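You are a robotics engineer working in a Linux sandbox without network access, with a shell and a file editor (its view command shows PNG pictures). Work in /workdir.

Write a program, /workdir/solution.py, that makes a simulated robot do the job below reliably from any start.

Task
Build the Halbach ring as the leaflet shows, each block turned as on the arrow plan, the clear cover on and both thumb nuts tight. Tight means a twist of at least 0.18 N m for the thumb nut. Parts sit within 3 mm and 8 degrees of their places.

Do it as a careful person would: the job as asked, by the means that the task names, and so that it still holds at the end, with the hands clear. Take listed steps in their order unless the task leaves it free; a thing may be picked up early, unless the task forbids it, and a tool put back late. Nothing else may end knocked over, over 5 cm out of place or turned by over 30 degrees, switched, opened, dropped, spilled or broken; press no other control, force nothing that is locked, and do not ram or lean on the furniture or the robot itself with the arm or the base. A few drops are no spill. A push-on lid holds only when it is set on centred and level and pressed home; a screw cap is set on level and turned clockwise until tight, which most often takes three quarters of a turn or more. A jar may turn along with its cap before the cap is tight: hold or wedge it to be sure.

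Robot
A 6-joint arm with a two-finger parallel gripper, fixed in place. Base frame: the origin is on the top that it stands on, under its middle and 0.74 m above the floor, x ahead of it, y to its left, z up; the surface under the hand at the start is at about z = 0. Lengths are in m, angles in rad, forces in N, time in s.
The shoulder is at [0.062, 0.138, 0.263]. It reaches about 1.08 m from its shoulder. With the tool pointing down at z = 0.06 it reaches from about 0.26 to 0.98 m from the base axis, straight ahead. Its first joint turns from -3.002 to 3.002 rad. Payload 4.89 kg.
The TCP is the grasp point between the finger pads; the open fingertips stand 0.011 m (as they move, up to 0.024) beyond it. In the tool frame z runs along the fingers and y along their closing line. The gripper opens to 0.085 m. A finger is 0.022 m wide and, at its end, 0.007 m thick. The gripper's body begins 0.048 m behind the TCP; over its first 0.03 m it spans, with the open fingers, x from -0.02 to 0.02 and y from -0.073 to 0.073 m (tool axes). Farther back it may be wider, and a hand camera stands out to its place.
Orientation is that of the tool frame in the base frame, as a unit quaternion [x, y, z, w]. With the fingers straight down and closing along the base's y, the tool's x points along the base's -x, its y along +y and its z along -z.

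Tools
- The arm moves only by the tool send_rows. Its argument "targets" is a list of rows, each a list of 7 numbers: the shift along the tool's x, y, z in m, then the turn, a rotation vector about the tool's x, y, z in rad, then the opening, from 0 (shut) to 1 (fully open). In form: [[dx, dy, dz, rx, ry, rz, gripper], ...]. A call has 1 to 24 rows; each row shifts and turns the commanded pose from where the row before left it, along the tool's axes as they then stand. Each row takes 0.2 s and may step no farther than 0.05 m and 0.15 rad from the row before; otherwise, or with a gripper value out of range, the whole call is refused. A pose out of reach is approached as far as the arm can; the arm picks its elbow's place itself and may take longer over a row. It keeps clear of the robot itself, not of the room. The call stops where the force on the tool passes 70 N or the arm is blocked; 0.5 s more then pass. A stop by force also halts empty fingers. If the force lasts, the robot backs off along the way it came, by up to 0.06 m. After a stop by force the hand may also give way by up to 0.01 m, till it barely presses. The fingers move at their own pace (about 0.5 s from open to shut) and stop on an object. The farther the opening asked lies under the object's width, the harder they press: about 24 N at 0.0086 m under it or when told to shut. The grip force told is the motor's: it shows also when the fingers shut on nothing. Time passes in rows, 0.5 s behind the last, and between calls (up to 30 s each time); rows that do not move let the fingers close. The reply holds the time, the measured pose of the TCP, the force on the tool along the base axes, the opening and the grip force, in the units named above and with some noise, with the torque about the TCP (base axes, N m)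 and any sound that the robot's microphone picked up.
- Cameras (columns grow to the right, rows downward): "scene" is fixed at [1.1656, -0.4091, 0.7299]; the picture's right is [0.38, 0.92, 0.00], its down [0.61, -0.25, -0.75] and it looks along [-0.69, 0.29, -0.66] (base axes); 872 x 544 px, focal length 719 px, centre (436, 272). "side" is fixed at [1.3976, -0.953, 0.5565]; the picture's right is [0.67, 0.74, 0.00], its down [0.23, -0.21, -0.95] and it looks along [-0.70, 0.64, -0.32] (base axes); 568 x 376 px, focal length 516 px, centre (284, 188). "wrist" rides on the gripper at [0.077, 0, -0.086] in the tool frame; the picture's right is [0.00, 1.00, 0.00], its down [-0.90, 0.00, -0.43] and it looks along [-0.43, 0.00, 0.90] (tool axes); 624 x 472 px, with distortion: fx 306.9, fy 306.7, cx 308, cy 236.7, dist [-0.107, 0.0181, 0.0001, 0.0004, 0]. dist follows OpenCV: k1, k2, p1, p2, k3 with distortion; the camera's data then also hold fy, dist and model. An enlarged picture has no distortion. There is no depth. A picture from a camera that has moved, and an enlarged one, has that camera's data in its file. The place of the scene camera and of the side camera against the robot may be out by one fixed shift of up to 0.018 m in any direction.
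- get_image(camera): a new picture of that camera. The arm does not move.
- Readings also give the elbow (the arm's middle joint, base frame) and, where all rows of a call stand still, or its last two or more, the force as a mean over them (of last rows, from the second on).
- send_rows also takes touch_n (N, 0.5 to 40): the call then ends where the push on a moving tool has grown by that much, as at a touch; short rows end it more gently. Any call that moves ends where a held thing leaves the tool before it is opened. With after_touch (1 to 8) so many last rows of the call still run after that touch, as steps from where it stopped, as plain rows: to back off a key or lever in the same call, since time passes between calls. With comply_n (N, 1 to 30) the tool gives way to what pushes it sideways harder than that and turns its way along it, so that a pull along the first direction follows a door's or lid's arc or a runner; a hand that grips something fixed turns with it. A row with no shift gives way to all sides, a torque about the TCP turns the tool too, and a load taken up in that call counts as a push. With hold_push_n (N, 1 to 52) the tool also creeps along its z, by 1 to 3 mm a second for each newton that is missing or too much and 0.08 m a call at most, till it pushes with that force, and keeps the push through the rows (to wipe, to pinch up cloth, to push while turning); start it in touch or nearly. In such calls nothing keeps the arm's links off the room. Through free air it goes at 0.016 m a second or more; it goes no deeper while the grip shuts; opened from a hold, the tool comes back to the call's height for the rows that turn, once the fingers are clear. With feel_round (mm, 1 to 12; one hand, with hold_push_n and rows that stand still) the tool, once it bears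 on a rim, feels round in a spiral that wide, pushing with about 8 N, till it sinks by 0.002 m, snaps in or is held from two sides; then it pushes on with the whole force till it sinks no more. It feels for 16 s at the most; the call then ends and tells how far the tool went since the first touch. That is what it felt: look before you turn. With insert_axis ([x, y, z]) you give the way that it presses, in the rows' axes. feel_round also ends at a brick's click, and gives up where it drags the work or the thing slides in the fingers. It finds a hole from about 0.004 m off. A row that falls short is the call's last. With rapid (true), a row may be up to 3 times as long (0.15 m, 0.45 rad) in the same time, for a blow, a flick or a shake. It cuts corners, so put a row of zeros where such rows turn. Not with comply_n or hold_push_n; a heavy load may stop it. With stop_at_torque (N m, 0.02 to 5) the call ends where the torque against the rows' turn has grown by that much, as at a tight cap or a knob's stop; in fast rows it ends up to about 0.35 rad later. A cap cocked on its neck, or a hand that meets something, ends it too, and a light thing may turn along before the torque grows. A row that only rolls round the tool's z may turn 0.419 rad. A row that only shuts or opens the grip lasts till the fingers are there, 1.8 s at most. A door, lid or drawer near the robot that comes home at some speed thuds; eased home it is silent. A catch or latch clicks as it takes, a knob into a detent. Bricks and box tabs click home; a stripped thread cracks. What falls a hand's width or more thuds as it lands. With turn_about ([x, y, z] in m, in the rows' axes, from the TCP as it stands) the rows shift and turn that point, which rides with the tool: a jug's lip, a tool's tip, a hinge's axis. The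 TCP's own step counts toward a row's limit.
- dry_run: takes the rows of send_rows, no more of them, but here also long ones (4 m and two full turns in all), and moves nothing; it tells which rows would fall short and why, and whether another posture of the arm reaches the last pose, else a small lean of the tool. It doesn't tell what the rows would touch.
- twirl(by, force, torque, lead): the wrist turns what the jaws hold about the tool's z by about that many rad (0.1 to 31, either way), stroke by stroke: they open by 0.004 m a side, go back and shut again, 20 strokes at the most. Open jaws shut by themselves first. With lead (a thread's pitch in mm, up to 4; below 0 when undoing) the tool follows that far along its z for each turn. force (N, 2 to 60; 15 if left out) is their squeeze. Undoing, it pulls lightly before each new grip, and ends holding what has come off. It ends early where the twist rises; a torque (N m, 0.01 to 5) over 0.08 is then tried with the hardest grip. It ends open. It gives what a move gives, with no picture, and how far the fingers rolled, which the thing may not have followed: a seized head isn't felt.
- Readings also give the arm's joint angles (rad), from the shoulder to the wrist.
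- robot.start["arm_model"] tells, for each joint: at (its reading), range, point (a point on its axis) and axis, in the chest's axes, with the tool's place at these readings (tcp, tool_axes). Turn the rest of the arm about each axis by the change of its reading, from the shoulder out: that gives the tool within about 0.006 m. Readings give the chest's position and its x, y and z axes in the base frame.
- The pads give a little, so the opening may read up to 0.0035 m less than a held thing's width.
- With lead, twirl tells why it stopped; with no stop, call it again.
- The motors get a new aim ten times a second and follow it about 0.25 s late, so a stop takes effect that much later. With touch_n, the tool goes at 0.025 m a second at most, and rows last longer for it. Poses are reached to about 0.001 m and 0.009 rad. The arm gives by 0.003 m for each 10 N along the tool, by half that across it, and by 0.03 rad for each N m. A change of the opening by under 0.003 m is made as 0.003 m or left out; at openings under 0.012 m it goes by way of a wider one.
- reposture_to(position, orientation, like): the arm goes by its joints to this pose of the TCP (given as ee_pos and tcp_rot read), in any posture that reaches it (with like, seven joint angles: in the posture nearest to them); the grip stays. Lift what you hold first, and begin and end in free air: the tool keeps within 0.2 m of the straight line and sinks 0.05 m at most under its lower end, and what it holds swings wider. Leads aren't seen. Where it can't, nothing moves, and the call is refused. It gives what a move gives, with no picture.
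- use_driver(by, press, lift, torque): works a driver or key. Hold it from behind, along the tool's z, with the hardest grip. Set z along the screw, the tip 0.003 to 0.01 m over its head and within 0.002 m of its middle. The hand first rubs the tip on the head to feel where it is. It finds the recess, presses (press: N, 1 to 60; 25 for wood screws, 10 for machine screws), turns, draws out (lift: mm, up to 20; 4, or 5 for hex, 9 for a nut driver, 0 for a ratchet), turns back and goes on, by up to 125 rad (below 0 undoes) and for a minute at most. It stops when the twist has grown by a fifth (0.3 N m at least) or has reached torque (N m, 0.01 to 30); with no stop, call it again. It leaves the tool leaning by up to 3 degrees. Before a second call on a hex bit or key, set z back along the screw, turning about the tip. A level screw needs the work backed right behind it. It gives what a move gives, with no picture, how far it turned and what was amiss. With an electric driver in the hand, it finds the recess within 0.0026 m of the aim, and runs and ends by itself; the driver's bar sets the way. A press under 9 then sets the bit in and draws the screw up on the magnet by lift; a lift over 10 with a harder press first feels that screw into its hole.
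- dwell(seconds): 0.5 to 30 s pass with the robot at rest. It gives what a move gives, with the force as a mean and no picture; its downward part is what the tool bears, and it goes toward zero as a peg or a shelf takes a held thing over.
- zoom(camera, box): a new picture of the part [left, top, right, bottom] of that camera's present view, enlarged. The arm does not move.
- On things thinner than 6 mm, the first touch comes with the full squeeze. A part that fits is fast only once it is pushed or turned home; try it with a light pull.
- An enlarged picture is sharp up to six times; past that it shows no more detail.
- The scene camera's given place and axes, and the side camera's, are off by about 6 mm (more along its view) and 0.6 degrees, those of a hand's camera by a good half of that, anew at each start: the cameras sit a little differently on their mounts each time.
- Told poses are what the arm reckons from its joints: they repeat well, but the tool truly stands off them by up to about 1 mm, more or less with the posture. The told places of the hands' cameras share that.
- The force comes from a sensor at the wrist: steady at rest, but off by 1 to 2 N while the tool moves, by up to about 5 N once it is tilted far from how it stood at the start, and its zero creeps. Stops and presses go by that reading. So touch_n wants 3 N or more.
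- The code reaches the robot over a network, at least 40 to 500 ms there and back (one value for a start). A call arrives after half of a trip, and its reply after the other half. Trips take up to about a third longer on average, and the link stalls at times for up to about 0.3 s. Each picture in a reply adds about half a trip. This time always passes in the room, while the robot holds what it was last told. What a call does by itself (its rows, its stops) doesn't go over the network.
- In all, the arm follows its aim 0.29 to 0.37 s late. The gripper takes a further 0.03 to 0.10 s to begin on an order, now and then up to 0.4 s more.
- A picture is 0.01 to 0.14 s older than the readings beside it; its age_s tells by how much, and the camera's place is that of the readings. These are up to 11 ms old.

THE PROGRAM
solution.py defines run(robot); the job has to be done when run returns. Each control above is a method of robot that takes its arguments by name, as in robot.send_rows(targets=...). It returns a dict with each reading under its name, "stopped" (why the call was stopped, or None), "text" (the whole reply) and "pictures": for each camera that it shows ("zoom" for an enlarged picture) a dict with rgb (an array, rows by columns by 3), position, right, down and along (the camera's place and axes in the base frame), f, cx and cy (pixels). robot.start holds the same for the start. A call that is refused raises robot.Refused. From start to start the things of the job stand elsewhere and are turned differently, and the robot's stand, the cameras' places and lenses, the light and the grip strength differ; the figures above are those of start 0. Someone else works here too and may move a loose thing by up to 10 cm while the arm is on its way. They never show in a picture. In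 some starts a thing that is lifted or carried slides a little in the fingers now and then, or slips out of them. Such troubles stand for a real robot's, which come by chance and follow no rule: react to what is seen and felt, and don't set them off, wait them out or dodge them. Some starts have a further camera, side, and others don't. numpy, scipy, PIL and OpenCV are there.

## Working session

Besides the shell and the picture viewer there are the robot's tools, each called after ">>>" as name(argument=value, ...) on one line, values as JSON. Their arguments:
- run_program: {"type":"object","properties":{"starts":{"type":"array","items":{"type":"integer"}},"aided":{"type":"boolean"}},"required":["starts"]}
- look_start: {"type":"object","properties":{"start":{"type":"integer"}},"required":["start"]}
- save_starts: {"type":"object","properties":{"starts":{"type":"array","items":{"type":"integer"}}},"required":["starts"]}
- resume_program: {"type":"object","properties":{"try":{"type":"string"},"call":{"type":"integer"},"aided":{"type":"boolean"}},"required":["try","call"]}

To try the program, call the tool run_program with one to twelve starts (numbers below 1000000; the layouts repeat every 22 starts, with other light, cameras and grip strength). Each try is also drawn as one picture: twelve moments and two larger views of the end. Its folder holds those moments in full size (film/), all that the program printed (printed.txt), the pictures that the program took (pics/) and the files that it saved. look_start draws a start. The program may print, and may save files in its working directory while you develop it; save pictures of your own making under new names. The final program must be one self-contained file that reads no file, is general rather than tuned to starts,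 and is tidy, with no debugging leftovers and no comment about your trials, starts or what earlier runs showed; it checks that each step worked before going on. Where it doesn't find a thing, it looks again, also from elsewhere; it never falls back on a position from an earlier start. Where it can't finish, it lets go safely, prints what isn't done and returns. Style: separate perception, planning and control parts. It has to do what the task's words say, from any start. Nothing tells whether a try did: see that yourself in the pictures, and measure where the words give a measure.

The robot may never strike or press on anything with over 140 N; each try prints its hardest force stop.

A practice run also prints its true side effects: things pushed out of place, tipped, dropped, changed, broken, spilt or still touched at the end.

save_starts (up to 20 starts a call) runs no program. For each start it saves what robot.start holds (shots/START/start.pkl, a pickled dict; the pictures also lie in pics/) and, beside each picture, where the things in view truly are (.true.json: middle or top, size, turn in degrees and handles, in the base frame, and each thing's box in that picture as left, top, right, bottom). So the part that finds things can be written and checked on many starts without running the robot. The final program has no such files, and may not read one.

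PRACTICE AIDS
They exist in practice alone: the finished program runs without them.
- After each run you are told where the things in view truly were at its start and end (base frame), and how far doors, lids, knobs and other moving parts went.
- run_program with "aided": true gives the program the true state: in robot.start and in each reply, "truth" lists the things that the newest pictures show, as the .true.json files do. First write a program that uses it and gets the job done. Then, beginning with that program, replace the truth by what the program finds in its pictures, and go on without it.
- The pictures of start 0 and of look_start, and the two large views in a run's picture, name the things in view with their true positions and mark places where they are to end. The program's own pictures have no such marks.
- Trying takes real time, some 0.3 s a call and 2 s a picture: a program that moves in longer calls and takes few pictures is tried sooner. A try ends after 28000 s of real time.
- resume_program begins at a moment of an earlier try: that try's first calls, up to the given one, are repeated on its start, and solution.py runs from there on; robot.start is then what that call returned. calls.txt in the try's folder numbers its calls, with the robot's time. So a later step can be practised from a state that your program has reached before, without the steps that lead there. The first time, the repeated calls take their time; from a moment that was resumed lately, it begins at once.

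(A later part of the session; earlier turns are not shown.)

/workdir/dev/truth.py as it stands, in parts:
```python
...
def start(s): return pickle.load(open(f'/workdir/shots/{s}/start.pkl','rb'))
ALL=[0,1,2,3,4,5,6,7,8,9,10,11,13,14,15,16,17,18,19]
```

View /workdir/tmp/m1.png

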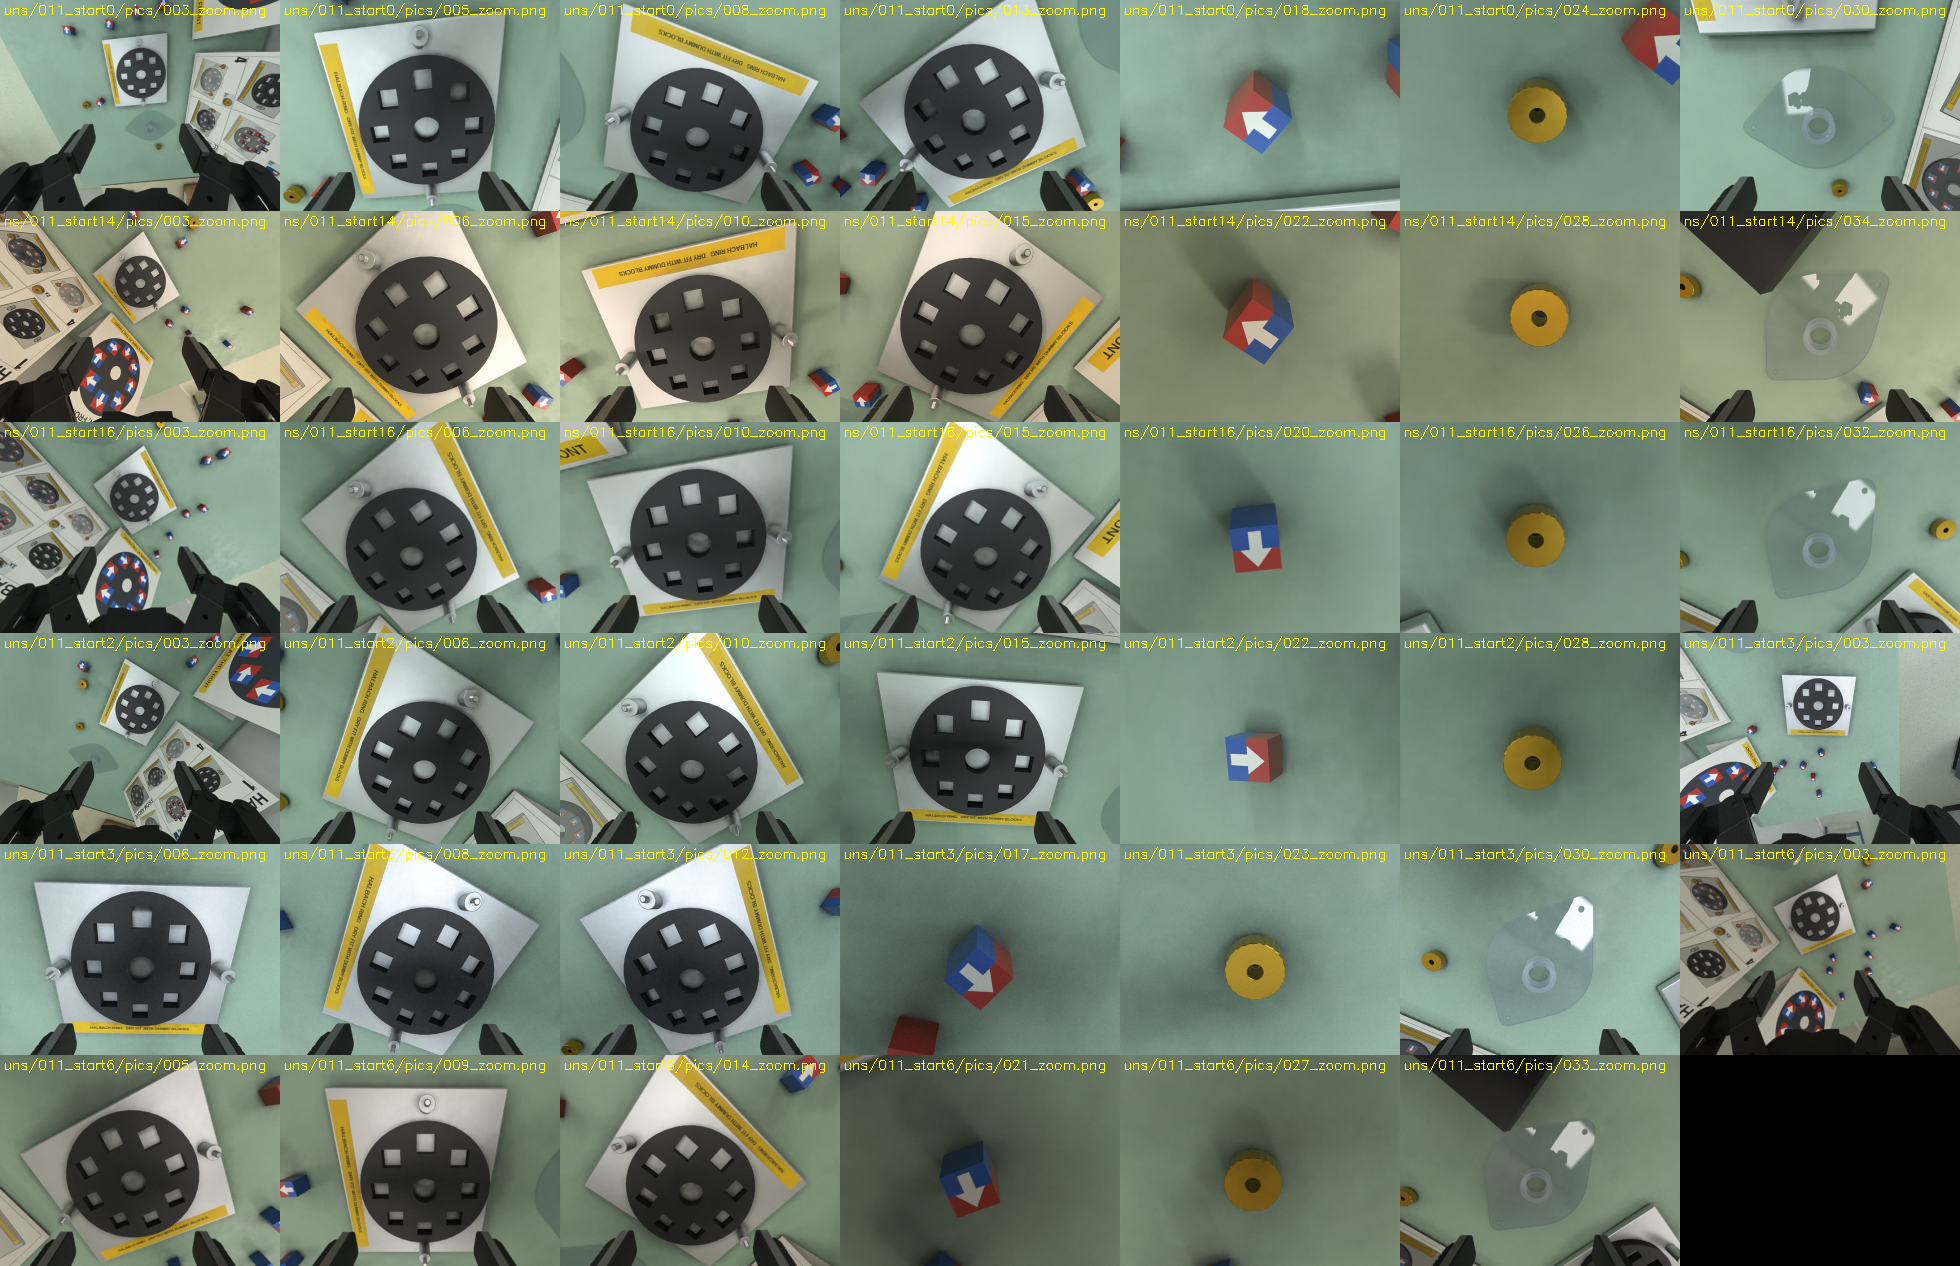

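```bash
cd /workdir && ls -la . dev runs tmp | head -100 && cat dev/truth.py dev/lib0.py dev/lib1.py dev/geo0.py tmp/mont.py
```

```text
.:
total 36
drwxr-xr-x  8 agent agent 4096 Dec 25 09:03 .
drwxr-xr-x 22 root  root  4096 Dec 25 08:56 ..
drwxr-xr-x  3 agent agent 4096 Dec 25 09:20 dev
drwxr-xr-x  2 agent agent 4096 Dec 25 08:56 pics
drwxr-xr-x 17 agent agent 4096 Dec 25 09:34 runs
drwxr-xr-x 21 agent agent 4096 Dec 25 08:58 shots
-rw-r--r--  1 agent agent 1033 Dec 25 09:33 solution.py
drwxr-xr-x  3 agent agent 4096 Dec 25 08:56 start0
drwxr-xr-x  2 agent agent 4096 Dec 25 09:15 tmp

dev:
total 28
drwxr-xr-x 3 agent agent 4096 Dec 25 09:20 .
drwxr-xr-x 8 agent agent 4096 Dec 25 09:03 ..
drwxr-xr-x 2 agent agent 4096 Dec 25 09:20 __pycache__
-rw-r--r-- 1 agent agent 3041 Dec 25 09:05 geo0.py
-rw-r--r-- 1 agent agent 2868 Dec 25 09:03 lib0.py
-rw-r--r-- 1 agent agent  964 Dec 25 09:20 lib1.py
-rw-r--r-- 1 agent agent  452 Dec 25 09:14 truth.py

runs:
total 68
drwxr-xr-x 17 agent agent 4096 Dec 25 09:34 .
drwxr-xr-x  8 agent agent 4096 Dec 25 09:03 ..
drwxr-xr-x  4 agent agent 4096 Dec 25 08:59 002_start0
drwxr-xr-x  4 agent agent 4096 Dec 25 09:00 003_start13
drwxr-xr-x  4 agent agent 4096 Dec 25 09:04 004_start13
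drwxr-xr-x  4 agent agent 4096 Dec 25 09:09 005_start13
drwxr-xr-x  4 agent agent 4096 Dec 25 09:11 006_start13
drwxr-xr-x  4 agent agent 4096 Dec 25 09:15 007_start13
drwxr-xr-x  4 agent agent 4096 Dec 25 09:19 008_start13
drwxr-xr-x  4 agent agent 4096 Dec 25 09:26 009_start13
drwxr-xr-x  4 agent agent 4096 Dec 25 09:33 010_start13
drwxr-xr-x  4 agent agent 4096 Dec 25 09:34 011_start0
drwxr-xr-x  4 agent agent 4096 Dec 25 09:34 011_start14
drwxr-xr-x  4 agent agent 4096 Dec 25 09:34 011_start16
drwxr-xr-x  4 agent agent 4096 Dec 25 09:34 011_start2
drwxr-xr-x  4 agent agent 4096 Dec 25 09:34 011_start3
drwxr-xr-x  4 agent agent 4096 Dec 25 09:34 011_start6

tmp:
total 8892
drwxr-xr-x 2 agent agent    4096 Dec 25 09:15 .
drwxr-xr-x 8 agent agent    4096 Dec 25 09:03 ..
-rw-r--r-- 1 agent agent  506490 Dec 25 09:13 board30.png
-rw-r--r-- 1 agent agent  901232 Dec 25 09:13 board42.png
-rw-r--r-- 1 agent agent     577 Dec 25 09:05 g1.py
-rw-r--r-- 1 agent agent    1402 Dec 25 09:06 g2.py
-rw-r--r-- 1 agent agent    1475 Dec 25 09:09 g3.py
-rw-r--r-- 1 agent agent    2093 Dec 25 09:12 g4.py
-rw-r--r-- 1 agent agent    1297 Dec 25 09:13 g5.py
-rw-r--r-- 1 agent agent     740 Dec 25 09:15 g6.py
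-rw-r--r-- 1 agent agent    1582 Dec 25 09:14 l.py
-rw-r--r-- 1 agent agent 3134359 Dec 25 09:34 m1.png
-rw-r--r-- 1 agent agent 4506561 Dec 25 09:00 m2.png
-rw-r--r-- 1 agent agent     722 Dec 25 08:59 mont.py
-rw-r--r-- 1 agent agent     268 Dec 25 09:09 x.pkl
import json,pickle,numpy as np
def things(s):
    th={}
    for c in ['scene','wrist','side']:
        try: t=json.load(open(f'/workdir/shots/{s}/pics/000_{c}.true.json'))['things']
        except FileNotFoundError: continue
        for x in t: th.setdefault((x['name'],tuple(x['centre'])),x)
    return list(th.values())
def start(s): return pickle.load(open(f'/workdir/shots/{s}/start.pkl','rb'))
ALL=[0,1,2,3,4,5,6,7,8,9,10,11,13,14,15,16,17,18,19]
import numpy as np, pickle, os
from scipy.spatial.transform import Rotation as Rot
def down(yaw, lean=0):
    # tool x points along yaw
    c,s=np.cos(yaw),np.sin(yaw)
    R=np.array([[c,s,0],[s,-c,0],[0,0,-1.]])
    return R@Rot.from_rotvec([0,lean,0]).as_matrix()
class A:
    def __init__(s,robot):
        s.r=robot; s.upd(robot.start); s.g=min(1,s.last['finger_gap']/0.085); s.shots=[]
    def upd(s,r):
        s.last=r; s.p=np.array(r['ee_pos']); s.R=Rot.from_quat(r['tcp_rot']).as_matrix(); s.q=np.array(r['joint angles']); return r
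    def rows(s,p,R,g,step=0.04,turn=0.14,rv=None):
        if rv is None: rv=Rot.from_matrix(R@s.R.T).as_rotvec()
        n=int(max(1,np.ceil(np.linalg.norm(p-s.p)/step),np.ceil(np.linalg.norm(rv)/turn)))
        out=[]
        for i in range(n):
            Ri=Rot.from_rotvec(rv*i/n).as_matrix()@s.R
            out.append([*(Ri.T@(p-s.p)/n),*(Ri.T@rv/n),g])
        return [[float(x) for x in r] for r in out]
    def move(s,p,R=None,g=None,step=0.04,rv=None,**kw):
        p=np.array(p,float); R=s.R if R is None else R
        if g is not None: s.g=g
        rows=s.rows(p,R,s.g,step,rv=rv)
        for i in range(0,len(rows),24):
            r=s.upd(s.r.send_rows(targets=rows[i:i+24],**kw))
            if r['stopped']: print('STOP',r['stopped']); break
        print('move err',np.round((s.p-p)*1000,2),np.round(Rot.from_matrix(R@s.R.T).as_rotvec(),4),s.q,r['ft_force'],r['finger_gap'])
        return r
    def yaw(s): return np.arctan2(s.R[1,0],s.R[0,0])
    def goto(s,p,yaw,g=None,**kw):
        d=(yaw-s.yaw()+np.pi)%(2*np.pi)-np.pi
        q7=s.q[6]-d
        if abs(q7)>2.9: d-=np.sign(d)*2*np.pi
        if abs(d)>2: 
            s.move((s.p+p)/2,down(s.yaw()+d/2),g,**kw)
        return s.move(p,down(yaw),g,**kw)
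    def grip(s,g):
        s.g=g; r=s.upd(s.r.send_rows(targets=[[0,0,0,0,0,0,g]])); print('grip',r['finger_gap'],r['grasp_force'],r['ft_force']); return r
    def shot(s,tag,pts=None,box=None):
        if pts is not None:
            c=s.p+s.R@[0.077,0,-0.086]; M=np.array([[0,1,0],[-.9025,0,-.4308],[-.4308,0,.9025]])@s.R.T
            X=(np.array(pts)-c)@M.T; x=X[:,:2]/X[:,2:]; r2=(x**2).sum(1,keepdims=True); x=x*(1-.107*r2+.0181*r2**2)*306.9+[308,236.7]
            box=[int(max(0,x[:,0].min())),int(max(0,x[:,1].min())),int(min(624,x[:,0].max())),int(min(472,x[:,1].max()))]
        if box is None: r=s.r.get_image(camera='wrist'); pic=r['pictures']['wrist']
        else: r=s.r.zoom(camera='wrist',box=box); pic=r['pictures']['zoom']
        s.shots.append(dict(tag=tag,pic=pic,p=s.p.copy(),R=s.R.copy(),q=s.q.copy(),box=box,truth=r.get('truth'),gap=s.last['finger_gap']))
        return pic
    def save(s,name): pickle.dump(s.shots,open(name,'wb'))
def ring(c,r,z=None):
    a=np.linspace(0,6.28,16); return np.c_[c[0]+r*np.cos(a),c[1]+r*np.sin(a),np.full(16,c[2] if z is None else z)]
from lib0 import *
np.set_printoptions(suppress=True,linewidth=170)
class B(A):
    def fine(s,p,R,**kw):
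        # correct relative to what is measured
        p=np.array(p); s.move(p,R,**kw)
    def z(s,dz,n=1,**kw):
        r=s.upd(s.r.send_rows(targets=[[0,0,dz/n,0,0,0,s.g]]*n,**kw)); s.show(r); return r
    def show(s,r):
        extra={k:v for k,v in r.items() if k not in('text','pictures','truth','t','ee_pos','tcp_rot','ft_force','ft_torque','finger_gap','grasp_force','joint angles','elbow','chest position','chest axes',"joints allow a turn about the tool's z of")}
        extra={k:(v[:150] if isinstance(v,str) else v) for k,v in extra.items() if not k.startswith('stopped in')}
        print('  t',r['t'],r['ee_pos'],r['tcp_rot'],'F',r['ft_force'],r['ft_torque'],r['finger_gap'],r['grasp_force'],extra)
    def feel(s,mm,push=8,n=5):
        r=s.upd(s.r.send_rows(targets=[[0,0,0,0,0,0,s.g]]*n,hold_push_n=push,feel_round=mm)); s.show(r); return r
import numpy as np, cv2, pickle
from scipy.spatial.transform import Rotation as Rot
from scipy.optimize import least_squares
from scipy.ndimage import map_coordinates
def proj(s,X,he=np.zeros(6)):
    p=s['pic']; M=np.array([p['right'],p['down'],p['along']]); U,_,V=np.linalg.svd(M); M=U@V
    c=np.array(p['position'])+s['R']@he[:3]; M=Rot.from_rotvec(he[3:]).as_matrix()@M
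    Y=(X-c)@M.T; return Y[:,:2]/Y[:,2:]*p['f']+[p['cx']-.5,p['cy']-.5]
def place(X,x,y,a,z=0):
    c,s=np.cos(a),np.sin(a); return X@np.array([[c,s,0],[-s,c,0],[0,0,1]])+[x,y,z]
def rect(s,pose,z,half,res,he=np.zeros(6)):
    g=np.arange(-half,half,res); u,v=np.meshgrid(g,-g); X=place(np.c_[u.ravel(),v.ravel(),np.full(u.size,z)],*pose)
    px=proj(s,X,he).reshape(len(g),len(g),2).astype(np.float32)
    return cv2.remap(s['pic']['rgb'],px[...,0],px[...,1],cv2.INTER_LINEAR)[...,::-1].copy()
def circ(r,z,c=(0,0),n=40):
    a=np.linspace(0,2*np.pi,n,endpoint=False); return np.c_[c[0]+r*np.cos(a),c[1]+r*np.sin(a),np.full(n,z)], np.c_[-np.sin(a),np.cos(a),0*a]
def poly(P,z,n=5):
    P=np.array(P,float); X=[];T=[]
    for a,b in zip(P,np.roll(P,-1,0)):
        for t in (np.arange(n)+1)/(n+1): X.append([*(a+(b-a)*t),z]); T.append([*((b-a)/np.linalg.norm(b-a)),0])
    return np.array(X),np.array(T)
def sq(c,hx,hy,z,n=5): return poly(np.array([[-hx,-hy],[hx,-hy],[hx,hy],[-hx,hy]])+c,z,n)
def fit(shots,model,x0,ranges,he_idx=None,prior=None,thr=2):
    x=np.array(x0,float)
    he=lambda x: x[he_idx] if he_idx is not None else np.zeros(6)
    for rg in ranges:
        obs=[]
        for k,s in enumerate(shots):
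            X,T=model(x,k); u=proj(s,X,he(x)); t=proj(s,X+T*1e-4,he(x))-u; t/=np.linalg.norm(t,axis=1,keepdims=True); n=np.c_[-t[:,1],t[:,0]]
            d=np.arange(-rg-1,rg+1.01,.5); im=cv2.GaussianBlur(s['pic']['rgb'].astype(np.float32),(0,0),.8)
            pr=0
            for o in (-2,0,2):
                P=(u[:,None]+d[None,:,None]*n[:,None]+o*t[:,None]).astype(np.float32); pr=pr+cv2.remap(im,P[...,0],P[...,1],cv2.INTER_CUBIC)/3
            g=np.linalg.norm(pr[:,2:]-pr[:,:-2],axis=2); dd=d[1:-1]
            i=np.clip((np.sqrt(g)*np.exp(-.5*(dd/rg)**2)).argmax(1),1,len(dd)-2); j=np.arange(len(u))
            a,b,c=g[j,i-1],g[j,i],g[j,i+1]; off=dd[i]+.25*(a-c)/np.minimum(a-2*b+c,-1e-6)
            H,W=im.shape[:2]; ok=(b>thr)&(b>=a)&(b>=c)&(u[:,0]>rg)&(u[:,0]<W-rg)&(u[:,1]>rg)&(u[:,1]<H-rg)
            obs.append((ok,n,u+off[:,None]*n))
        def res(x):
            r=[(((proj(s,model(x,k)[0],he(x))-o[2])*o[1]).sum(1))[o[0]] for k,(s,o) in enumerate(zip(shots,obs))]
            if prior is not None: r.append(prior(x))
            return np.concatenate(r)
        sol=least_squares(res,x,loss='cauchy',f_scale=max(.3,rg/6),x_scale=1e-3); x=sol.x
    r=res(x); print('n',len(r),'med',np.median(abs(r)),'inl',(abs(r)<.7).mean())
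    return x
def draw(s,X,he=np.zeros(6)):
    im=s['pic']['rgb'][...,::-1].copy()
    for u in proj(s,X,he): cv2.circle(im,(int(u[0]*16),int(u[1]*16)),16,(0,0,255),-1,cv2.LINE_AA,4)
    return im
import cv2, numpy as np, sys
def mont(files,cols,w,out):
    ims=[]
    for f in files:
        im=cv2.imread(f) if isinstance(f,str) else f
        h=int(im.shape[0]*w/im.shape[1]); im=cv2.resize(im,(w,h),interpolation=cv2.INTER_AREA if w<im.shape[1] else cv2.INTER_CUBIC)
        if isinstance(f,str): cv2.putText(im,f[-32:],(3,14),0,0.45,(0,255,255),1)
        ims.append(im)
    H=max(i.shape[0] for i in ims)
    ims=[np.pad(i,((0,H-i.shape[0]),(0,0),(0,0))) for i in ims]
    while len(ims)%cols: ims.append(np.zeros_like(ims[0]))
    cv2.imwrite(out,np.vstack([np.hstack(ims[i:i+cols]) for i in range(0,len(ims),cols)]))
if __name__=='__main__':
    mont(sys.argv[4:],int(sys.argv[1]),int(sys.argv[2]),sys.argv[3])
```

View /workdir/start0/pics/000_scene.png

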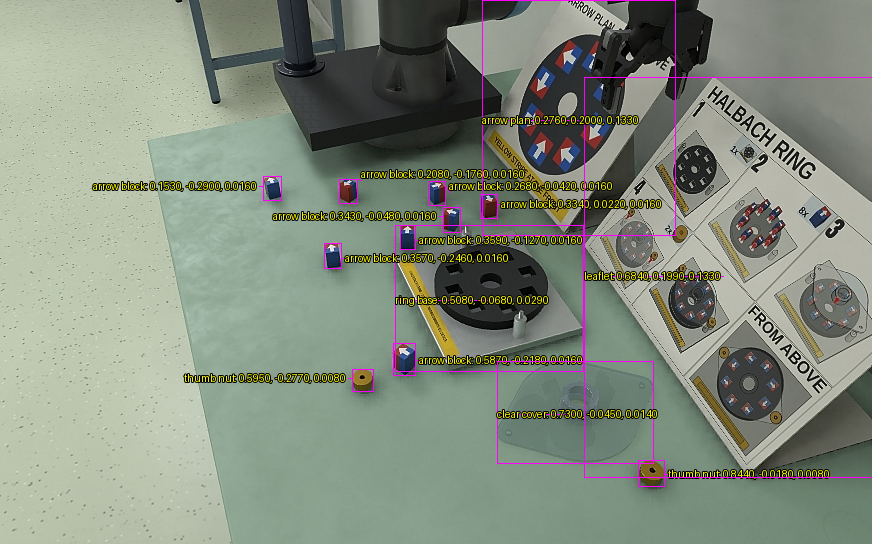

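```bash
cd /workdir && python tmp/mont.py 3 660 tmp/m1.png $(for s in 0 1 2 3 4 5 6 7 8; do echo shots/$s/pics/000_scene.png; done) && python tmp/mont.py 3 660 tmp/m2.png $(for s in 9 10 11 13 14 15 16 17 18 19; do echo shots/$s/pics/000_scene.png; done); ls shots/0 shots/0/pics; python - <<'E'
import sys; sys.path.insert(0,'dev')
from truth import *
for s in ALL:
    st=start(s); print(s,list(st['pictures']),st['ee_pos'],st['tcp_rot'],np.round(st['pictures']['scene']['position'],2),round(st['pictures']['scene']['f']), (np.round(st['pictures']['side']['position'],2) if 'side' in st['pictures'] else ''))
E
```

```text
shots/0:
pics
start.pkl

shots/0/pics:
000_scene.json
000_scene.png
000_scene.true.json
000_side.json
000_side.png
000_side.true.json
000_wrist.json
000_wrist.png
000_wrist.true.json
0 ['scene', 'wrist', 'side'] [0.5196, 0.1278, 0.2858] [0.0, 1.0, 0.0, 0.0] [ 1.17 -0.41  0.73] 719 [ 1.4  -0.95  0.56]
1 ['scene', 'wrist', 'side'] [0.077, 0.4377, 0.3204] [-0.001, 1.0, 0.0, 0.0] [-0.05  0.96  0.72] 595 [-0.46  1.66  0.79]
2 ['scene', 'wrist', 'side'] [0.231, -0.3757, 0.3198] [0.0, 1.0, 0.0, 0.0] [ 0.45 -1.05  0.8 ] 563 [-0.33 -1.16  0.4 ]
3 ['scene', 'wrist', 'side'] [0.5939, 0.0142, 0.268] [0.0, 1.0, 0.0, 0.0] [0.59 0.83 0.84] 573 [0.83 1.35 0.57]
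4 ['scene', 'wrist', 'side'] [0.402, 0.3412, 0.2673] [0.0, 1.0, -0.001, -0.001] [0.56 0.92 0.78] 747 [0.87 1.77 0.64]
5 ['scene', 'wrist', 'side'] [0.2444, -0.4012, 0.2579] [0.0, 1.0, 0.0, 0.0] [1.05 0.18 0.81] 700 [1.58 0.39 0.41]
6 ['scene', 'wrist', 'side'] [0.5229, -0.3778, 0.264] [0.0, 1.0, 0.0, 0.001] [0.96 0.15 0.83] 665 [1.55 0.34 0.38]
7 ['scene', 'wrist', 'side'] [0.453, -0.0725, 0.2985] [-0.001, 1.0, -0.001, 0.0] [1.32 0.18 1.04] 747 [1.47 0.55 0.4 ]
8 ['scene', 'wrist', 'side'] [0.599, -0.1814, 0.2521] [0.0, 1.0, 0.0, 0.0] [1.09 0.43 0.81] 747 [1.43 0.18 0.37]
9 ['scene', 'wrist', 'side'] [0.5081, -0.0502, 0.2629] [0.001, 1.0, 0.0, 0.001] [0.7  0.78 0.74] 660 [0.74 1.31 0.45]
10 ['scene', 'wrist', 'side'] [0.5681, 0.1581, 0.259] [0.0, 1.0, 0.0, 0.0] [0.99 0.12 0.92] 615 [1.34 0.75 0.55]
11 ['scene', 'wrist', 'side'] [0.4033, 0.2114, 0.322] [0.001, 1.0, 0.0, -0.001] [0.87 0.85 0.64] 650 [0.69 1.73 0.76]
13 ['scene', 'wrist', 'side'] [0.3476, -0.3949, 0.2999] [0.0, 1.0, 0.0, 0.0] [ 0.6  -1.    0.76] 747 [ 0.94 -1.44  0.51]
14 ['scene', 'wrist', 'side'] [0.6258, -0.1628, 0.3125] [0.001, 1.0, 0.0, 0.0] [-0.16  0.09  0.82] 695 [1.18 0.46 0.36]
15 ['scene', 'wrist', 'side'] [0.3909, -0.3548, 0.3121] [0.0, 1.0, 0.0, 0.0] [0.95 0.2  0.79] 676 [1.72 0.64 0.78]
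16 ['scene', 'wrist', 'side'] [0.4838, 0.312, 0.2907] [0.0, 1.0, 0.0, -0.001] [ 0.2  -0.55  0.72] 561 [0.99 1.33 0.39]
17 ['scene', 'wrist', 'side'] [0.349, -0.3663, 0.302] [-0.001, 1.0, -0.001, 0.0] [1.03 0.15 0.81] 704 [1.34 0.64 0.52]
18 ['scene', 'wrist', 'side'] [0.3977, -0.4649, 0.2877] [0.0, 1.0, 0.0, 0.0] [1.21 0.37 0.97] 747 [1.25 0.1  0.44]
19 ['scene', 'wrist', 'side'] [0.6169, -0.1309, 0.3421] [0.0, 1.0, 0.0, 0.0] [0.61 0.71 0.79] 589 [1.   1.16 0.39]
```

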